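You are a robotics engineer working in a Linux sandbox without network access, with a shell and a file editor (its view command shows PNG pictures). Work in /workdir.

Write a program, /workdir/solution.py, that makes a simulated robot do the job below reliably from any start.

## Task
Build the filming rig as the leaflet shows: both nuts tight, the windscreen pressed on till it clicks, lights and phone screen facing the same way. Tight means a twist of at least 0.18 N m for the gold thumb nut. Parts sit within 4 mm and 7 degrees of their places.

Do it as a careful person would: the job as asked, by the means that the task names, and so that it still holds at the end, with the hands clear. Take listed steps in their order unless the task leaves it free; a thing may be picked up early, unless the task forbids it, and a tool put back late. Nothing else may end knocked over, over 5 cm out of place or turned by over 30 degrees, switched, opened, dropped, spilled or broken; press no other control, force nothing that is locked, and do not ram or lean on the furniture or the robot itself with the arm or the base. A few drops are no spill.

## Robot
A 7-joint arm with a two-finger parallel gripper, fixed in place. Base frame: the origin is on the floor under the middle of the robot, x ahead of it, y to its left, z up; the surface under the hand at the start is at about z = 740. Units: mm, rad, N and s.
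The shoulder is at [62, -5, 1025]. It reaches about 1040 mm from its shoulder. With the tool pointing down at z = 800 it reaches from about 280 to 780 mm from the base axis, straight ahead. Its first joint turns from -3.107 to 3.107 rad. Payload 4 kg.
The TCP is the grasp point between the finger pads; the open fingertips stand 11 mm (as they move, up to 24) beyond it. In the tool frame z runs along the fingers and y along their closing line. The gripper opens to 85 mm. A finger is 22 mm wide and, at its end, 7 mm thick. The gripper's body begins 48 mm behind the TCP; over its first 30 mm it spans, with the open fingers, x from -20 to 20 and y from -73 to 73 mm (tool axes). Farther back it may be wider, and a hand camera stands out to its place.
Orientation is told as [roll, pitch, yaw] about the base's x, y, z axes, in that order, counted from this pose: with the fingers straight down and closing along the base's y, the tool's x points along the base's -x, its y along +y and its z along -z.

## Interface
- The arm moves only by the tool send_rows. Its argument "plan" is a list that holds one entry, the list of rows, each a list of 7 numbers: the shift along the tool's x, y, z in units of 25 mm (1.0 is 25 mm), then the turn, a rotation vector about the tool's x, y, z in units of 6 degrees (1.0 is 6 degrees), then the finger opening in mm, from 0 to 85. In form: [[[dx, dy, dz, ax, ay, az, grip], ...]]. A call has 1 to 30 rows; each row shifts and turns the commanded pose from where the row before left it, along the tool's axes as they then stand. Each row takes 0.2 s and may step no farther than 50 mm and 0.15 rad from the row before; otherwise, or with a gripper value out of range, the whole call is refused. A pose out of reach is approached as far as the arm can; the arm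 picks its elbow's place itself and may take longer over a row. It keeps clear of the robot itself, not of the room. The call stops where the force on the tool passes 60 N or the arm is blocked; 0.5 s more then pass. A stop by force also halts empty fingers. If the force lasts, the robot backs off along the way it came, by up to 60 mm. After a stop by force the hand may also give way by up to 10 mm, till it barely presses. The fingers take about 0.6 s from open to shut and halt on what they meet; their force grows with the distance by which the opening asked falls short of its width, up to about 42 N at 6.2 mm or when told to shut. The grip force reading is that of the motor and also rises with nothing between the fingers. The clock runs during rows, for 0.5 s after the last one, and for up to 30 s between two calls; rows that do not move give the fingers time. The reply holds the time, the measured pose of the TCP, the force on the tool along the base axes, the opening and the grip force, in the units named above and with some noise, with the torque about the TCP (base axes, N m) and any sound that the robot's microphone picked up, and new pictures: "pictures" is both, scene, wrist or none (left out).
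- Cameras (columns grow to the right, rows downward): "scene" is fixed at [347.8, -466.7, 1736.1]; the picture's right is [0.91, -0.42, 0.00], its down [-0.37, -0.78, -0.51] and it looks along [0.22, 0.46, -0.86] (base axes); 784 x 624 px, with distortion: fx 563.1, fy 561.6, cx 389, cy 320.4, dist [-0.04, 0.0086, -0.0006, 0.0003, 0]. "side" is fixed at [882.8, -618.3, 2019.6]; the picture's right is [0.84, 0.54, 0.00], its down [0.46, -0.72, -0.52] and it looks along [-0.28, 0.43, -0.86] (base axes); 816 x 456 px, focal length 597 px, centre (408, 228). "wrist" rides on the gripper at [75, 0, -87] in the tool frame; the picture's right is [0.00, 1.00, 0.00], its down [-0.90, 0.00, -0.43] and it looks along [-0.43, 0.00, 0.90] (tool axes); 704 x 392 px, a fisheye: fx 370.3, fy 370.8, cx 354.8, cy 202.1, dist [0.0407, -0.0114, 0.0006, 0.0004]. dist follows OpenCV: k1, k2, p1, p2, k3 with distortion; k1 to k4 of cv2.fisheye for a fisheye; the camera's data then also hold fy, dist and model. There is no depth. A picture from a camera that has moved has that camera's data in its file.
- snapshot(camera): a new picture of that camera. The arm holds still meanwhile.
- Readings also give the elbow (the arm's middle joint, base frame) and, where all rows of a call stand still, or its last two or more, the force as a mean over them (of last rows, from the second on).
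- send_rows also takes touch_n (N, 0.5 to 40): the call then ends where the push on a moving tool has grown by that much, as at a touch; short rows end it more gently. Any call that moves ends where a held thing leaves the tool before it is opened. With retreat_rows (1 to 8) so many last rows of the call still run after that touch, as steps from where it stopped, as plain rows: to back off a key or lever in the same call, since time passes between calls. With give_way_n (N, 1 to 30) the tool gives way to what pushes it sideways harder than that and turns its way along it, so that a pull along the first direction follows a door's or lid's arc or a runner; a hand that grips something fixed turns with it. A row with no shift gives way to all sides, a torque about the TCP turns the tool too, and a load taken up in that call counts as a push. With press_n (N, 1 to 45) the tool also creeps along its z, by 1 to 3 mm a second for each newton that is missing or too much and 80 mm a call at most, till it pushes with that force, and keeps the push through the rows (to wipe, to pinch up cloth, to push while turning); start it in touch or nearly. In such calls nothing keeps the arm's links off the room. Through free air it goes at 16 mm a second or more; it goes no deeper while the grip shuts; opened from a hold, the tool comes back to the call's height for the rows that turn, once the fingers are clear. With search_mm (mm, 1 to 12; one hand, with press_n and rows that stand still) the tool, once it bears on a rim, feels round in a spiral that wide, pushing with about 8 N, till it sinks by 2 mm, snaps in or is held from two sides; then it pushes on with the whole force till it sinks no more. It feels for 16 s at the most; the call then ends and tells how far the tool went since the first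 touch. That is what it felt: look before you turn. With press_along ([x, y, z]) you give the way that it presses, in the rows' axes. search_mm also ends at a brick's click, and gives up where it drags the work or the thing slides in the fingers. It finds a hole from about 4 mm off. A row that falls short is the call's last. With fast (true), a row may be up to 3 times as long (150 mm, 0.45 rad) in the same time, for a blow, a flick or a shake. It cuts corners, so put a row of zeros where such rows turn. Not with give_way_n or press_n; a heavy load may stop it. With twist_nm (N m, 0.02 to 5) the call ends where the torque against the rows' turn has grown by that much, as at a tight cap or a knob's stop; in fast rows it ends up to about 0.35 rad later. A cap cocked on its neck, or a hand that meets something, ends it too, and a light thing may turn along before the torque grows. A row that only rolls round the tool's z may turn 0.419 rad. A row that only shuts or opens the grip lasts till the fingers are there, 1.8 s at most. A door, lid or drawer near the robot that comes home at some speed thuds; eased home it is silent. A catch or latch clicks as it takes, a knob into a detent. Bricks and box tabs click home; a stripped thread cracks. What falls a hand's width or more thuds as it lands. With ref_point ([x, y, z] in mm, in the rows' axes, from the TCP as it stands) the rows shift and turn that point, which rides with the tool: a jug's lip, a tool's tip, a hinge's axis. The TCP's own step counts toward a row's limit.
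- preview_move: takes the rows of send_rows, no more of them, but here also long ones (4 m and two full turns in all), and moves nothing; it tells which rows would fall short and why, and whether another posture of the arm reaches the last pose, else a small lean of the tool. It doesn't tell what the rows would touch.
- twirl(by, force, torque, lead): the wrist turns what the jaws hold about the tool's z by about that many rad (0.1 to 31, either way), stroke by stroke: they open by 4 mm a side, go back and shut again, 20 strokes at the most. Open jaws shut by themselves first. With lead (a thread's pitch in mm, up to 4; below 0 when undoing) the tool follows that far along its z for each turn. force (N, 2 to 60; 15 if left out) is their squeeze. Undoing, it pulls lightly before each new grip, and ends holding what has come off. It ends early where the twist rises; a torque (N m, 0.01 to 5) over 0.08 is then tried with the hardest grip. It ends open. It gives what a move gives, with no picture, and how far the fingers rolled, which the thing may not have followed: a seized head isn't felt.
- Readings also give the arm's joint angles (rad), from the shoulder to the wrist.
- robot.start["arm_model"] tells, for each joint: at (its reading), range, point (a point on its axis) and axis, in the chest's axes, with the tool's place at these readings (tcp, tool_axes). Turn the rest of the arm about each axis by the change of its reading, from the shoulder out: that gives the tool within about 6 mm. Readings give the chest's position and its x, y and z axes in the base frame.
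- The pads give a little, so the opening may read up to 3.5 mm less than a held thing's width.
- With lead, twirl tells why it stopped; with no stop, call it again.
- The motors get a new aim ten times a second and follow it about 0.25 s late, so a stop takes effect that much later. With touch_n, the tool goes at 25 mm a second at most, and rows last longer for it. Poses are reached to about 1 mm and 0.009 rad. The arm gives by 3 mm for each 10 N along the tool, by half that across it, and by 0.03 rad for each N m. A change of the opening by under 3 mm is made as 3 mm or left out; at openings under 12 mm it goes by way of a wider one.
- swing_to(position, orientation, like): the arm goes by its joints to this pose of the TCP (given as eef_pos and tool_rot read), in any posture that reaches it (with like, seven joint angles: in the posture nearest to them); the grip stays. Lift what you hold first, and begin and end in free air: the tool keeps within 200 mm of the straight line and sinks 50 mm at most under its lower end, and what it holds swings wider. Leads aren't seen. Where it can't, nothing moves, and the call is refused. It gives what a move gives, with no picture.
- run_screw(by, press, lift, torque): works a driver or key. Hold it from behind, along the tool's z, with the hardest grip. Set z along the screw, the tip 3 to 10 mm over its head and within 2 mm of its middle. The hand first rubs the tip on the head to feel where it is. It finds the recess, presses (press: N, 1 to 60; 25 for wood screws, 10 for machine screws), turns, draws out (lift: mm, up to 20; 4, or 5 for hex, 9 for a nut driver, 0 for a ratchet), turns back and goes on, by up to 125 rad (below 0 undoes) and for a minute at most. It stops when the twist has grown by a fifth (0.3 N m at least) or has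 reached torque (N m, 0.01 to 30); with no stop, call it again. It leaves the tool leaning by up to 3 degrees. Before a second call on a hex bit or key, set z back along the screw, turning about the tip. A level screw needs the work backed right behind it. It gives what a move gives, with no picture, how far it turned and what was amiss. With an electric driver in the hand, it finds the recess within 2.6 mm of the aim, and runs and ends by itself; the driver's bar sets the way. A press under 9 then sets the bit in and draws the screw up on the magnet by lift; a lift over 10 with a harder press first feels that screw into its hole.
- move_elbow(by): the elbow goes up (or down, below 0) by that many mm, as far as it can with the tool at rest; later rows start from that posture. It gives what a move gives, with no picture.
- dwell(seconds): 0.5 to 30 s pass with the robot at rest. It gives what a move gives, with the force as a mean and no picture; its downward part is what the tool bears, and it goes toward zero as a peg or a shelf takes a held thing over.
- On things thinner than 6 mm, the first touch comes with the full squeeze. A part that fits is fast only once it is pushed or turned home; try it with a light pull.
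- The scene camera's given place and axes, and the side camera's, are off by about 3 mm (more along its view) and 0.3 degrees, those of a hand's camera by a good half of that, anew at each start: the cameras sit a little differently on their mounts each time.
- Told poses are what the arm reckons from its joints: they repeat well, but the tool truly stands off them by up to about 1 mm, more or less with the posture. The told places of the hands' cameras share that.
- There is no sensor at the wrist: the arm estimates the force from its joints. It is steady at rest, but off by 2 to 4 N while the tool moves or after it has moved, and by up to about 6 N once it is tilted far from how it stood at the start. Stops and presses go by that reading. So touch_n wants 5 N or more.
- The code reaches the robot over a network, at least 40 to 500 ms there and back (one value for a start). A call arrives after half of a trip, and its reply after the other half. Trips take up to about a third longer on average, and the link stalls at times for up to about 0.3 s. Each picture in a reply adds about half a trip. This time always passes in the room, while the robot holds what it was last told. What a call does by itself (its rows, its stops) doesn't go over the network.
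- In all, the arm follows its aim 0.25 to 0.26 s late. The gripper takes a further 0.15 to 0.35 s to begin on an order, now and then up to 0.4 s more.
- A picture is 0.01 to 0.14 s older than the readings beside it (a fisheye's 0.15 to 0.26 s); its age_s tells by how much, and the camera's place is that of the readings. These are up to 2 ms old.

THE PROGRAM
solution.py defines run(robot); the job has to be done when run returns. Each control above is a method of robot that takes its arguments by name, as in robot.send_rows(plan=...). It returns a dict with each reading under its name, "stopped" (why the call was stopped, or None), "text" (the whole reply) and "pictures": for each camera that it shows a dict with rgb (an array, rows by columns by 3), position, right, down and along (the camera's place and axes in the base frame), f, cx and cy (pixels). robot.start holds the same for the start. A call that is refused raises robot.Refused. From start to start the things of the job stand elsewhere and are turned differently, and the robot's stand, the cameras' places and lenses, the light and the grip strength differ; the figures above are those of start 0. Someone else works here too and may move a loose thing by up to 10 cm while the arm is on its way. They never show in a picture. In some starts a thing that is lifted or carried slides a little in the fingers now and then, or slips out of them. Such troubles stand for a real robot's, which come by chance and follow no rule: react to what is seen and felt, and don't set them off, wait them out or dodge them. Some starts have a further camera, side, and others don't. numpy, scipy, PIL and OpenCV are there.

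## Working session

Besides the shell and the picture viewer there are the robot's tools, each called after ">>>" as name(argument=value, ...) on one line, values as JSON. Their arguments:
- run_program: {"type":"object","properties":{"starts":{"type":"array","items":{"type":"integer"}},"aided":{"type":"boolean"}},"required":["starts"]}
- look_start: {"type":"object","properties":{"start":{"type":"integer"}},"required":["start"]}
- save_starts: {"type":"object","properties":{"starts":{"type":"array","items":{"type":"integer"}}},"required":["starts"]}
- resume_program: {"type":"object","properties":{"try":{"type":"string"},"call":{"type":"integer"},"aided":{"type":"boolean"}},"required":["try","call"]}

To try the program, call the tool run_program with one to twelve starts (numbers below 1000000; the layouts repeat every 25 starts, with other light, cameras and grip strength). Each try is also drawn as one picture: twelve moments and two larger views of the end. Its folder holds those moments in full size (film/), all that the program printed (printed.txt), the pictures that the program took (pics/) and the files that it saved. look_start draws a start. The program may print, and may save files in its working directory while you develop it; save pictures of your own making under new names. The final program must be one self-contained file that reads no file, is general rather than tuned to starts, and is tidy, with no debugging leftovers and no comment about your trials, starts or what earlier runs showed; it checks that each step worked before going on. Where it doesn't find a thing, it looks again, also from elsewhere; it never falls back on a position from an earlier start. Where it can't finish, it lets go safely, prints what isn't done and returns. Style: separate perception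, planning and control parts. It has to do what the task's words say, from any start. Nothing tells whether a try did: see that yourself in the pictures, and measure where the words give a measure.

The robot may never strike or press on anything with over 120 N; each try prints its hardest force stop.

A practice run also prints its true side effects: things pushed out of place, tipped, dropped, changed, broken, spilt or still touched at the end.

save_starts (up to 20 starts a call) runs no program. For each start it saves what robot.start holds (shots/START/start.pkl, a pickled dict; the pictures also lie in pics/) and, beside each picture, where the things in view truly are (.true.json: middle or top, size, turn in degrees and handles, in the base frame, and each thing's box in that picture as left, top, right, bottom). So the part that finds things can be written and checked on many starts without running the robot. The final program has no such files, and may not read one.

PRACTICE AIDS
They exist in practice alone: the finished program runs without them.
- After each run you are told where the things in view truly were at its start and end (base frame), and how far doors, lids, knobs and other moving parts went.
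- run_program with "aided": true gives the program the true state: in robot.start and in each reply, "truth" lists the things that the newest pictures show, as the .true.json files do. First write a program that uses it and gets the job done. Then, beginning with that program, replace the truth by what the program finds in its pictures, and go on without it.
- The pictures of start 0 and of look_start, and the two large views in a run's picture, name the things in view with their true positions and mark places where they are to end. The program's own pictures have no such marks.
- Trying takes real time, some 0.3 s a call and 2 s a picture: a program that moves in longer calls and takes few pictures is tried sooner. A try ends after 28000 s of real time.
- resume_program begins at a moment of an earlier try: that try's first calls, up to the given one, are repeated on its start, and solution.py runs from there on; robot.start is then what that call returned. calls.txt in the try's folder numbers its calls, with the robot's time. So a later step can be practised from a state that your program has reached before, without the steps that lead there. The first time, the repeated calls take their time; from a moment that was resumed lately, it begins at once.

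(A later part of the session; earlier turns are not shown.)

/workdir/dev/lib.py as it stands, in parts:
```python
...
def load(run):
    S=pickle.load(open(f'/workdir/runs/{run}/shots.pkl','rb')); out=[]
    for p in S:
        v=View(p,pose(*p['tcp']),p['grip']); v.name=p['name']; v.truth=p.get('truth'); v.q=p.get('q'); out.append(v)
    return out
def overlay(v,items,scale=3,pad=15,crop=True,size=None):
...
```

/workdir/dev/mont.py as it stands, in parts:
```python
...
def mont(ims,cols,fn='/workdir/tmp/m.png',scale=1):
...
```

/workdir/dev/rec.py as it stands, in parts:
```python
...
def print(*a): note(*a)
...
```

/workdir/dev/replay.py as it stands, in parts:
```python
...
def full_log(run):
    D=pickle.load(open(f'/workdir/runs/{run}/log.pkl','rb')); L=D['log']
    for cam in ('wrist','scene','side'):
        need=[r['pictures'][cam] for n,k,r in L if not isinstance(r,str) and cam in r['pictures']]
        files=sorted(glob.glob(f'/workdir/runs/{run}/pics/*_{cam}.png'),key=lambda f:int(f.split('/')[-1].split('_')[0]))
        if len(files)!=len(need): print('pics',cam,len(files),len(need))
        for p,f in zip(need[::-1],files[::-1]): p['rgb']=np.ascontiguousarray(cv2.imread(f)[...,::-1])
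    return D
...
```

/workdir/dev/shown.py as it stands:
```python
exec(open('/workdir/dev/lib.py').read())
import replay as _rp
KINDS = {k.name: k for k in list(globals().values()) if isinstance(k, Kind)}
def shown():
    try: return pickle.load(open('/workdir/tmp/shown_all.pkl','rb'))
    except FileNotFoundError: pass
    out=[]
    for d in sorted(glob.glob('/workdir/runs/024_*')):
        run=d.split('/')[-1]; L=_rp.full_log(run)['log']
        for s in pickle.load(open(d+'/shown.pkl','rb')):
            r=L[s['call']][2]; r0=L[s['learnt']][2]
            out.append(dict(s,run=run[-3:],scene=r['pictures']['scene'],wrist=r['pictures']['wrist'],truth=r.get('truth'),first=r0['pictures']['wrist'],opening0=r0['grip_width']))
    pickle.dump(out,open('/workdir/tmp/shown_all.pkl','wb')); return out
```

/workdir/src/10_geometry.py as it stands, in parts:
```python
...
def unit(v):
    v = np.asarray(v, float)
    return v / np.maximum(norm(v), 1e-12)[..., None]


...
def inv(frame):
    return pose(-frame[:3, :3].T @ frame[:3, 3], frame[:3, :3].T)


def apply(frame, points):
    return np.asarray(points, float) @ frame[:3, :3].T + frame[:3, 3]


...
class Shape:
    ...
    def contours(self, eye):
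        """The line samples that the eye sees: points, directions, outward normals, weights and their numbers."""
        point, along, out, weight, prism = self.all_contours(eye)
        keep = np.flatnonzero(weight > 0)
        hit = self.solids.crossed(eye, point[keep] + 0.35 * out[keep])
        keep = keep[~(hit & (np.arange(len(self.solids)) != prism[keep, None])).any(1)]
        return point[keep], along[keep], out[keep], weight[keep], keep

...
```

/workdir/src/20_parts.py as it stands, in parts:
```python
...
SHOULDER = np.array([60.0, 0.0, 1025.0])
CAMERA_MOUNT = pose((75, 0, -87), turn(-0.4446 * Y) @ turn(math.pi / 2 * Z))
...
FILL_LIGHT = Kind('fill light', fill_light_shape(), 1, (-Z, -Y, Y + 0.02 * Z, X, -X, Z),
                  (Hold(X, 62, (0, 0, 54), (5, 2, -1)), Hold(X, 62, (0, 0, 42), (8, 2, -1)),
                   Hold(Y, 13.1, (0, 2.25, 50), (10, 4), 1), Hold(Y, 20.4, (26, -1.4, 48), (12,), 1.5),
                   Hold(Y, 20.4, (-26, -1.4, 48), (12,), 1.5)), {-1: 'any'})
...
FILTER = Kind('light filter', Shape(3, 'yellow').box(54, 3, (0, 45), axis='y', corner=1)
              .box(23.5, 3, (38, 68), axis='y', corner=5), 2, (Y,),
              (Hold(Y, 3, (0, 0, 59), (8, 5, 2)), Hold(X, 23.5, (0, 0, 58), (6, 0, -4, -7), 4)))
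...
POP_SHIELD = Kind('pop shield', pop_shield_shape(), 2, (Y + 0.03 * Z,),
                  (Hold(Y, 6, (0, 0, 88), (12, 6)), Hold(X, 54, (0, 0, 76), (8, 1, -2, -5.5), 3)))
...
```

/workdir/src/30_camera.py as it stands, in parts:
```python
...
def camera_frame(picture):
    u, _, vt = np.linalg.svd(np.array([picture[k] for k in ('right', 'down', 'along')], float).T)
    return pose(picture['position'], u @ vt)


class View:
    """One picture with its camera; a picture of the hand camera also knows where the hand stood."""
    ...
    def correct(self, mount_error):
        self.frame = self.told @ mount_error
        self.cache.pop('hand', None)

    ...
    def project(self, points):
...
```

View /workdir/tmp/m.png

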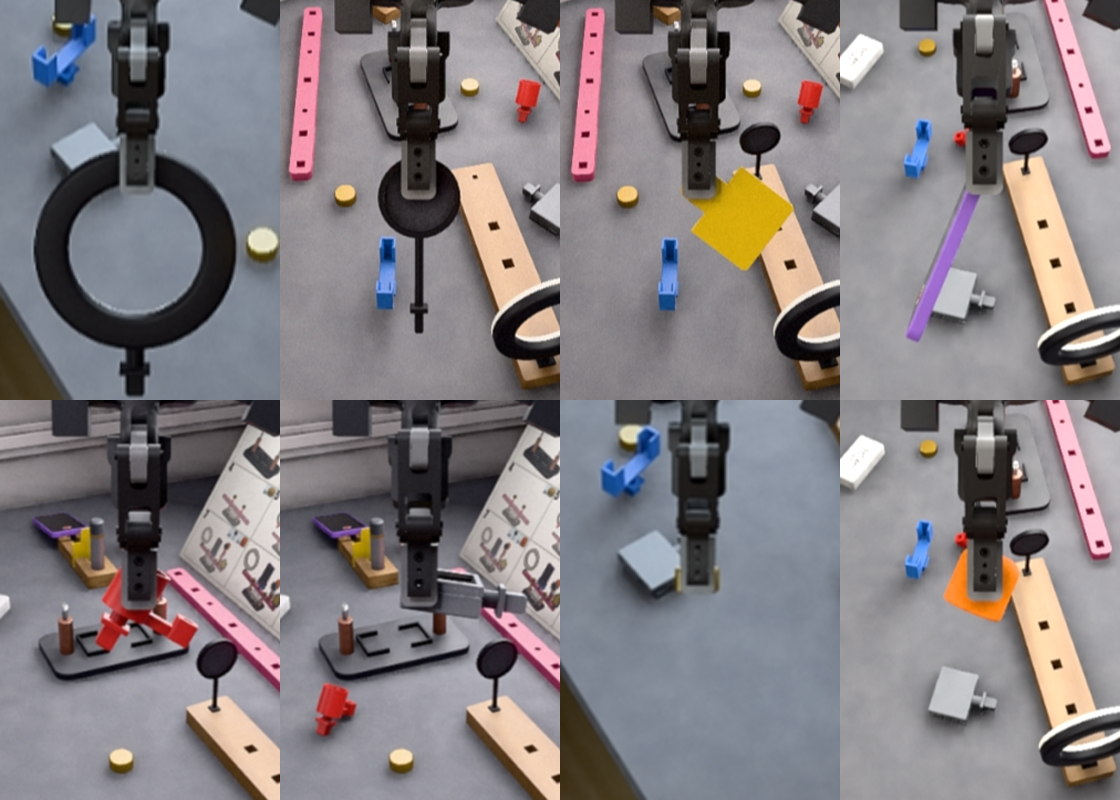

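```bash
cd /workdir && export OMP_NUM_THREADS=1; python3 - <<'P'
exec(open('dev/shown.py').read())
import collections
R=collections.defaultdict(list); ims=[]
for f in sorted(glob.glob('tmp/touch_*.pkl')):
    T=pickle.load(open(f,'rb'))
    for t in T:
        if t['ok'] and sum(u['kind']==t['kind'] for u in T)<=1+('nut' in t['kind']):
            part=t['tool']@inv(t['home'])@t['target']; d=part[:3,3]-t['target'][:3,3]; d[2]=0
            ax=unit(t['tool'][:3,0]*(1,1,0)); ay=unit(t['tool'][:3,1]*(1,1,0)); ra=unit((part[:3,3]-SHOULDER)*(1,1,0))
            R[t['kind']].append([*(d@t['host'][:3,:2]),d@ax,d@ay,d@ra,t['short']])
    if f[10:-4] in('023_start125','023_start128'):
        L=_rp.full_log(f[10:-4])['log']; t=[t for t in T if t['kind']=='light filter'][0]
        for i in (t['pic']-2,t['pic']):
            p=L[i][2]['pictures']['wrist']; tool=camera_frame(p)@inv(CAMERA_MOUNT); v=View(p,tool,3); v.correct(t['mount'])
            ims.append(overlay(v,[(FILL_LIGHT.shape,t['host'])]+[(FILTER.shape,tool@inv(t['home'])@t['target'])]*(i==t['pic']),size=420,pad=8))
for k,v in R.items(): print('%-17s'%k,len(v),'host xy, tool xy, radial, short',np.mean(v,0).round(1),'sd',np.std(v,0).round(1))
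mont(ims,4,scale=1)
P
```

```text
bar               8 host xy, tool xy, radial, short [0.2 0.  0.1 0.1 0.2 0.8] sd [0.2 0.3 0.3 0.3 0.2 0.6]
thumb nut         16 host xy, tool xy, radial, short [-0.2  0.1 -0.2  0.1 -0.2  7. ] sd [0.2 0.3 0.3 0.3 0.3 0.6]
microphone mount  7 host xy, tool xy, radial, short [-0.1 -0.5 -0.7 -0.1  0.2  1.6] sd [0.2 0.8 0.7 0.2 0.6 4.3]
fill light        7 host xy, tool xy, radial, short [-0.2  0.2 -0.7  0.  -0.2  3.1] sd [0.3 0.9 0.6 0.4 0.6 5.8]
phone cradle      7 host xy, tool xy, radial, short [-0.3  0.1 -0.6 -0.  -0.5  3.2] sd [0.2 0.6 0.2 0.4 0.3 6. ]
ring light        8 host xy, tool xy, radial, short [-0.  -0.2 -0.7 -0.1 -0.2 -1.2] sd [0.7 0.3 0.3 0.3 0.5 0.3]
phone             5 host xy, tool xy, radial, short [ 0.1 -0.3  0.1 -0.1 -0.   0.4] sd [0.2 0.3 0.4 0.1 0.2 0.6]
light filter      4 host xy, tool xy, radial, short [ 0.7 -0.5  1.   0.1  1.  33. ] sd [0.4 0.7 0.4 0.3 0.4 1.1]
pop shield        5 host xy, tool xy, radial, short [ 0.  -0.9  0.   0.9 -0.2 -0.8] sd [0.3 0.1 0.3 0.1 0.3 0.4]
microphone        7 host xy, tool xy, radial, short [-0.1 -0.2  0.1  0.1  0.  -0.4] sd [0.6 0.4 0.6 0.3 0.6 0.7]
windscreen        4 host xy, tool xy, radial, short [ 0.2 -0.6  0.2  0.8  0.8 -0.3] sd [0.6 0.4 0.5 0.3 0.3 0.7]
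battery           2 host xy, tool xy, radial, short [ 0.6 -0.1  0.6  0.1  0.5  4.9] sd [0.2 0.2 0.2 0.2 0.1 0.5]
```

View /workdir/tmp/m.png

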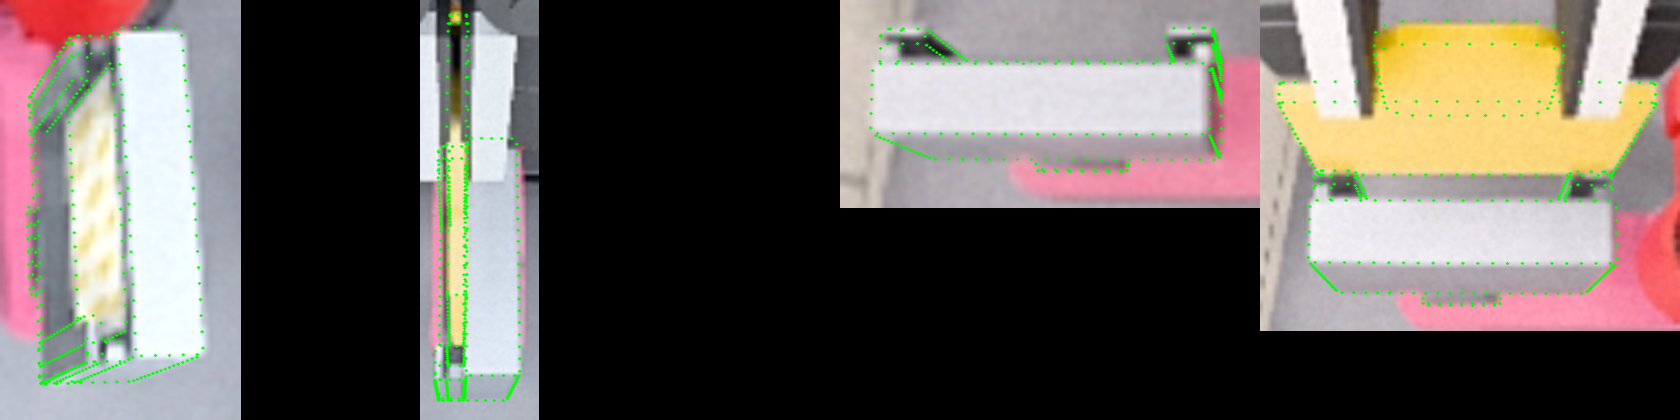

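```bash
cd /workdir && export OMP_NUM_THREADS=1; python3 - <<'P'
exec(open('dev/shown.py').read())
S=shown(); ims=[]
for s in [s for s in S if s['kind']=='pop shield'][1:3]:
    v=View(s['wrist'],s['tool'],s['opening']); v.correct(s['mount'])
    c=v.project(apply(s['tool']@s['in_hand'],(0,0,0.))); im=cv2.getRectSubPix(v.rgb,(50,80),tuple(map(float,c))); im=cv2.resize(im,(250,400),interpolation=cv2.INTER_CUBIC)
    for p in (v.project(apply(s['tool']@s['in_hand'],POP_SHIELD.shape.contours(apply(inv(s['tool']@s['in_hand']),v.eye))[0]))-c+(25,40))*5-.5: cv2.circle(im,(int(p[0]),int(p[1])),1,(0,255,0),-1)
    ims.append(im)
for s in [s for s in S if s['kind']=='fill light'][2:4]:
    v=View(s['scene'],s['tool'],s['opening']); c=v.project(apply(s['tool']@s['in_hand'],(0,0,45.)))
    ims.append(cv2.resize(cv2.getRectSubPix(v.rgb,(80,80),tuple(map(float,c))),(400,400),interpolation=cv2.INTER_CUBIC))
s=[s for s in S if s['kind']=='fill light'][2]; v=View(s['first'],s['tool'],s['opening'])
top=np.hstack(ims); b=cv2.resize(v.rgb[130:330,150:550],(800,400),interpolation=cv2.INTER_CUBIC)
L=_rp.full_log('023_start128')['log']; t=[t for t in pickle.load(open('tmp/touch_023_start128.pkl','rb')) if t['kind']=='fill light'][0]
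b2=cv2.resize(L[t['pic']][2]['pictures']['wrist']['rgb'][130:370,200:500],(500,400),interpolation=cv2.INTER_CUBIC)
cv2.imwrite('tmp/m.png',np.vstack([top,np.hstack([b,b2])])[...,::-1])
P
```

```text
(no output)
```

View /workdir/tmp/m.png

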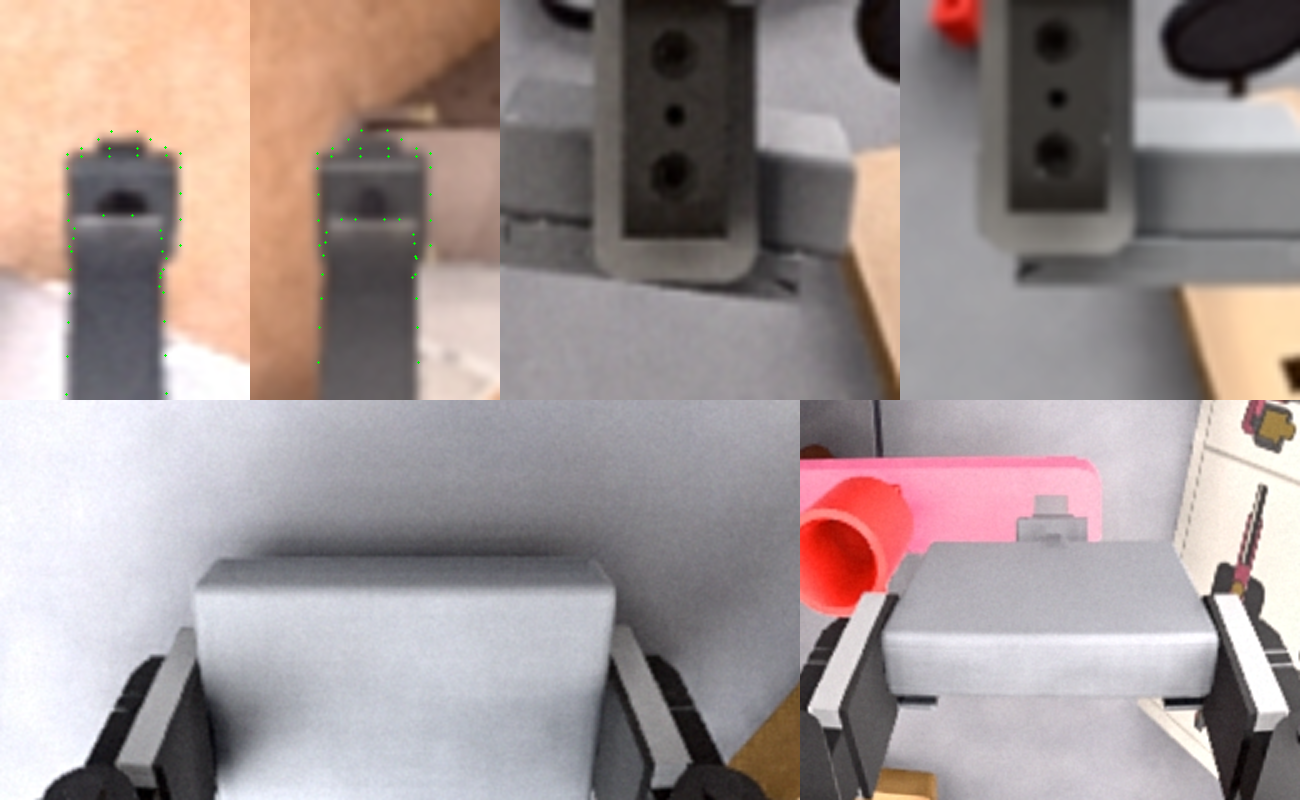

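```bash
cd /workdir; ls; wc -l src/*; ls dev; ls runs | tail -30
```

```text
__pycache__
dev
pics
runs
shots
solution.py
src
start0
tmp
    13 src/00_head.py
   277 src/10_geometry.py
   256 src/20_parts.py
   270 src/30_camera.py
   217 src/40_finding.py
   167 src/45_world.py
    83 src/47_closeup.py
   100 src/48_load.py
    61 src/50_kinematics.py
   197 src/55_space.py
   188 src/60_grasps.py
   239 src/65_steps.py
   124 src/70_arm.py
   294 src/75_worker.py
   188 src/80_fitting.py
   125 src/90_job.py
  2799 total
base.py
brief.sh
build.sh
calls.py
cmdpose.py
crop.py
det.py
e1.py
e2.py
e3.py
e4.py
e5.py
e6.py
e7.py
ed.py
entries.py
kin.py
lib.py
loads_old.py
loadset.py
models.py
mont.py
pics.py
plan.py
rec.py
replay.py
sall.sh
shown.py
survey.py
sv.py
touches.py
worlds.py
x1.py
x2.py
x3.py
020_start114
020_start115
020_start116
020_start117
020_start118
020_start119
020_start120
020_start121
020_start122
020_start123
021_start125
021_start126
021_start130
021_start142
022_start125
022_start142
023_start125
023_start126
023_start128
023_start130
023_start142
023_start143
023_start148
023_start149
024_start150
024_start151
024_start154
024_start161
024_start168
024_start171
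```

```bash
cd /workdir; cat src/80_fitting.py src/90_job.py
```

```text
# =====================================================================================
# Control: fitting a part into its seat
# =====================================================================================

THREAD_PITCH, NUT_TORQUE, LEAST_NUT_ROLL = 1.25, 0.3, 20.0
GRIP_PUSH, FIRMEST_PUSH = 24.0, 52.0
OVERRUN = 11.0    # the arm gives, so it aims this far beyond a place at which it expects a touch
NUDGES = (0, 0, 1.5, -1.5, 0, 3, -3, 0, 5, -5)


def has_clicked(arm):
    return arm.heard('click', 'snap')


def looks_seated(worker, thing):
    fit = fit_in_seat(worker.world, thing, [worker.look()])
    return fit.score > 0.42 and fit.amount > 15 and -4 < fit.frame[2, 3] - thing.frame[2, 3] < 2.5


def press_on(worker, thing, force):
    """Presses on a seated part's top with the fingertips; gives how far it was felt to stand above its place."""
    arm, (touch, opening) = worker.arm, pressing_pose(worker.world, thing)
    above = shifted(touch, (HOVER + thing.seat.entry) * Z)
    worker.set_fingers(opening)
    worker.travel(above)
    arm.rest(3)
    idle = arm.force
    if arm.lower(above[2, 3] - touch[2, 3] + OVERRUN):
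        arm.push(force, idle, touch[2, 3] - (9 if thing.kind is WINDSCREEN else 4))
    short = arm.tool[2, 3] - touch[2, 3]
    arm.move(above, speed=100)
    return short


def press_home(worker, thing):
    """Presses on a part until it is felt, or heard, to be home. One that will not go home has to be fitted anew."""
    for force in (thing.seat.push, min(1.35 * thing.seat.push, FIRMEST_PUSH)):
        short = press_on(worker, thing, force)
        if has_clicked(worker.arm) if thing.kind is WINDSCREEN else -4 < short < 2.5:
            return
    if short > 3:
        thing.frame, thing.seat = shifted(thing.frame, short * Z), None
        raise Setback(f'the {thing.kind.name} does not go home')
    if short < -4 and not looks_seated(worker, thing):
        worker.lose(thing)


def check_rig(worker):
    """Looks over the parts on the bar: one that has fallen out is lost, one that may not be home is pressed on."""
    world, views = worker.world, worker.look_at_rig()
    for thing in [thing for thing in world.things if thing.seat]:
        on_top = thing.seat.push and thing.seat.host is not BASE
        if on_top and has_fallen(world, thing, views):
            worker.lose(thing)
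        if not thing.checked or (on_top and stands_proud(world, thing, views)):
            thing.checked = True
            press_home(worker, topmost(world, thing))


class Fitting:
    """Brings the held part into its seat, makes it fast, and checks that it sits there."""

    def __init__(self, worker, target):
        self.worker, self.arm, self.world, self.load = worker, worker.arm, worker.world, worker.load
        self.seat, self.kind, self.host = target.seat, target.seat.kind, worker.world.the(target.seat.host)
        self.in_host = inv(self.host.frame) @ target.frame
        self.views = []
        self.home = None           # the tool's pose once the part is in its seat
        self.idle = None           # the force reading in free air
        self.depth_felt = False

    @property
    def target(self):
        return Target(self.host.frame @ self.in_host, self.seat)

    @property
    def short(self):
        """How far the held part still is above its place."""
        return self.arm.tool[2, 3] - self.home[2, 3]

    def run(self):
        self.insert()
        firm = self.screw_down() if self.kind is NUT else self.push_home()
        thing = self.worker.let_go(self.target.frame, self.seat)
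        if not (looks_seated(self.worker, thing) and firm):
            press_home(self.worker, thing)
        thing.checked = True

    def hover(self):
        """The tool's pose just above the seat, for the way that the part now sits in the fingers."""
        if self.load.has_slid:
            space, frame = Space(self.world), self.target.frame
            targets = sorted(seat_targets(self.world, self.seat), key=lambda target: angle_between(target.frame, frame))
            target = next((target for target in targets if still_fits(space, self.load.grasp, target)), None)
            if not target:
                raise Setback(f'the {self.kind.name} sits badly in the fingers')
            self.in_host = inv(self.host.frame) @ target.frame
        return shifted(self.target.frame @ inv(self.load.in_hand), self.target.drop * Z)

    def look(self):
        """Looks at the held part and at the host that is to take it; tells whether the host is where it was."""
        view, in_hand = self.worker.look_at_load(self.depth_felt)
        self.views, self.depth_felt = self.views[-2:] + [view], False
        fit = examine(self.host.kind, self.host.frame, self.views, self.world.solids(self.host), HOSTING, (7, 4, 2.5, 2))
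        if rating(fit) > ABSENT:
            self.world.move(self.host, fit.frame)
        self.home, self.idle = self.target.frame @ inv(in_hand), self.arm.force
        return fit.score > 0.35

    def look_from_the_side(self):
        stands = vantages(Space(self.world), self.worker.body(), self.hover(), self.host, self.world.solids(self.host))
        self.worker.travel(stands[0] if stands else self.hover())
        self.views = []
        return self.look()

    def take_aim(self, attempt):
        if attempt in (4, 7) or (attempt == 0 and not self.look_from_the_side()):
            views = self.worker.look_at_rig()
            if not self.look_from_the_side() and self.host.seat and any(
                    fault(self.world, self.host, views) for fault in (has_fallen, stands_proud)):
                raise Setback(f'the {self.host.kind.name} has come out of its seat')
        for _ in range(3):
            self.worker.travel(self.hover())
            self.look()
            hover = self.hover()
            if norm(hover[:3, 3] - self.arm.aim[:3, 3]) < 3 and angle_between(hover, self.arm.aim) < 0.05:
                return True
        return False

    def enter(self, nudge, feel_round):
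        """Lowers the part onto its seat and pushes; tells whether it has gone in."""
        arm, entry = self.arm, self.seat.entry
        arm.move(shifted(self.home, self.target.drop * Z + nudge * unit(self.home[:3, 0] * (1, 1, 0))), speed=40)
        touched = arm.lower(self.target.drop + OVERRUN)
        self.worker.check_hold()
        if not touched:
            return False
        if self.kind is NUT:
            return self.short < entry + 1
        inside = min(entry - 3.5, 0.6 * entry)
        if self.short > inside:
            arm.push(min(self.seat.push, 18), self.idle, self.home[2, 3] + 1)
        if self.short > inside and feel_round:
            arm.rest(3, press_n=15, search_mm=3, press_along=(-arm.tool[2, :3]).tolist())
            arm.aim = arm.tool
        self.worker.check_hold()
        return -5 < self.short < inside

    def insert(self):
        for attempt, nudge in enumerate(NUDGES):
            if self.take_aim(attempt):
                self.arm.sounds.clear()
                if self.enter(nudge, feel_round=attempt in (1, 4, 7)):
                    return
                early = self.short - self.seat.entry
                self.arm.move_by((HOVER + max(-early, 0)) * Z, speed=40)
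                self.depth_felt = abs(early) < 1.5 or early > 0
                if early > 1.5:
                    self.load.in_hand = shifted(self.load.in_hand, -early * self.arm.tool[2, :3])
                    self.load.has_slid = True
        raise Setback(f'the {self.kind.name} did not go in')

    def push_home(self):
        """Pushes the part in as hard as the fingers hold it; tells whether that has brought it home."""
        force = min(self.seat.push, GRIP_PUSH)
        felt = self.arm.push(force, self.idle, self.home[2, 3] - 3)
        if self.kind is WINDSCREEN:
            return has_clicked(self.arm)
        return felt > force - 4 and abs(self.short) < 2 and not self.load.has_slid

    def screw_down(self):
        """Turns the nut until it is tight. One that jams early, or never tightens, is taken off again."""
        arm, rolled = self.arm, 0.0
        for _ in range(6):
            rolled += arm.twirl(by=31, force=20, torque=NUT_TORQUE, lead=THREAD_PITCH)
            if arm.stopped_by('torque asked') and rolled > LEAST_NUT_ROLL:
                return True
        for _ in range(5):
            arm.twirl(by=-31, force=40, lead=-THREAD_PITCH)
            if arm.reply['stopped']:
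                break
        arm.grip(0)
        self.worker.check_hold()
        if arm.move_by(self.target.drop * Z, speed=25, touch_n=8):
            raise Setback('the thumb nut did not run down its thread')
        return False


# =====================================================================================
# The job
# =====================================================================================

MOST_SETBACKS, MOST_TRIES = 16, 14


class Job:
    """Works through the leaflet, and recovers from what goes wrong on the way."""

    def __init__(self, robot):
        self.worker = Worker(robot)
        self.troubles = (Setback, robot.Refused)
        self.tries = dict.fromkeys(SEATS, 0)
        self.drags = 0
        self.first_base_frame = None

    @property
    def world(self):
        return self.worker.world

    def run(self):
        self.worker.first_survey()
        if not self.world.all(BASE):
            print('Not done: the base of the rig was not found, so nothing was built.')
            return
        self.first_base_frame = self.world.the(BASE).frame
        self.persist(self.make_room, 5)
        self.persist(self.build, MOST_SETBACKS)
        self.withdraw()
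        left = ', '.join(f'{seat.kind.name} (step {seat.panel})' for seat in self.world.open_seats())
        print(f'Not done: these parts are not fitted: {left}.' if left else 'The rig is built.')

    def persist(self, stage, most_setbacks):
        for count in range(most_setbacks):
            try:
                self.recover(after_setback=count > 0)
                stage()
                return
            except self.troubles as trouble:
                print(f'Setback: {trouble}.')

    def recover(self, after_setback):
        """Empties the hand, and makes sure of where things are."""
        worker = self.worker
        if worker.load:
            worker.lay_down()
        unexplained = after_setback and not worker.lost
        worker.find_lost()
        if unexplained or self.world.lacks_parts():
            worker.review()
        if unexplained or any(thing.seat and not thing.checked for thing in self.world.things):
            check_rig(worker)

    def make_room(self):
        """Settles which way the rig faces, and moves what would be in its way or hard to get at beside it."""
        base = self.world.the(BASE)
        while not self.world.lacks_parts():
            facing, drag, awkward = plan_site(self.world, self.first_base_frame, 3 * 4 ** self.drags)
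            if not drag:
                base.frame = base.frame @ facing
                for thing in awkward:
                    self.stand_aside(thing)
                return
            self.drags += 1
            self.worker.drag_base(drag)

    def stand_aside(self, thing):
        for _ in range(3):
            transfer = plan_transfer(self.world, thing)
            if not transfer or self.carry_out(thing, transfer):
                return

    def carry_out(self, thing, transfer):
        """Gives False if things have been moved, so that the transfer must be planned anew."""
        if not self.worker.take(thing, transfer.grasp):
            return False
        if transfer.target.seat:
            Fitting(self.worker, transfer.target).run()
        else:
            self.worker.lay_down(transfer.target)
        return True

    def build(self):
        while self.world.open_seats():
            panel = self.world.open_seats()[0].panel
            seats = [seat for seat in self.world.open_seats() if seat.panel == panel and self.tries[seat] < MOST_TRIES]
            if not seats:
                return
            self.advance(sorted(seats, key=lambda seat: self.tries[seat] // 5))
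        check_rig(self.worker)

    def advance(self, seats):
        """Brings a part nearer to the first of these seats for which there is a way."""
        for seat in seats:
            thing, transfer = plan_step(self.world, seat)
            if transfer:
                self.tries[seat] += 1
                self.carry_out(thing, transfer)
                return
        for seat in seats:
            self.tries[seat] += 3
            for thing in self.world.loose(seat.kind):
                path = None if is_stored(thing) else plan_shove(self.world, thing)
                if path:
                    self.worker.shove(thing, path)
                    return
        raise Setback(f'no way was found to take the {seats[0].kind.name}')

    def withdraw(self):
        """Sets down what is still held, and takes the hand up clear of everything."""
        worker = self.worker
        if worker.load:
            with contextlib.suppress(*self.troubles):
                worker.set_down_by_touch()
        high = raised(worker.arm.aim, TABLE_Z + 330)
        if high is not None:
            with contextlib.suppress(*self.troubles):
                worker.try_travel(high)


def run(robot):
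    Job(robot).run()
```

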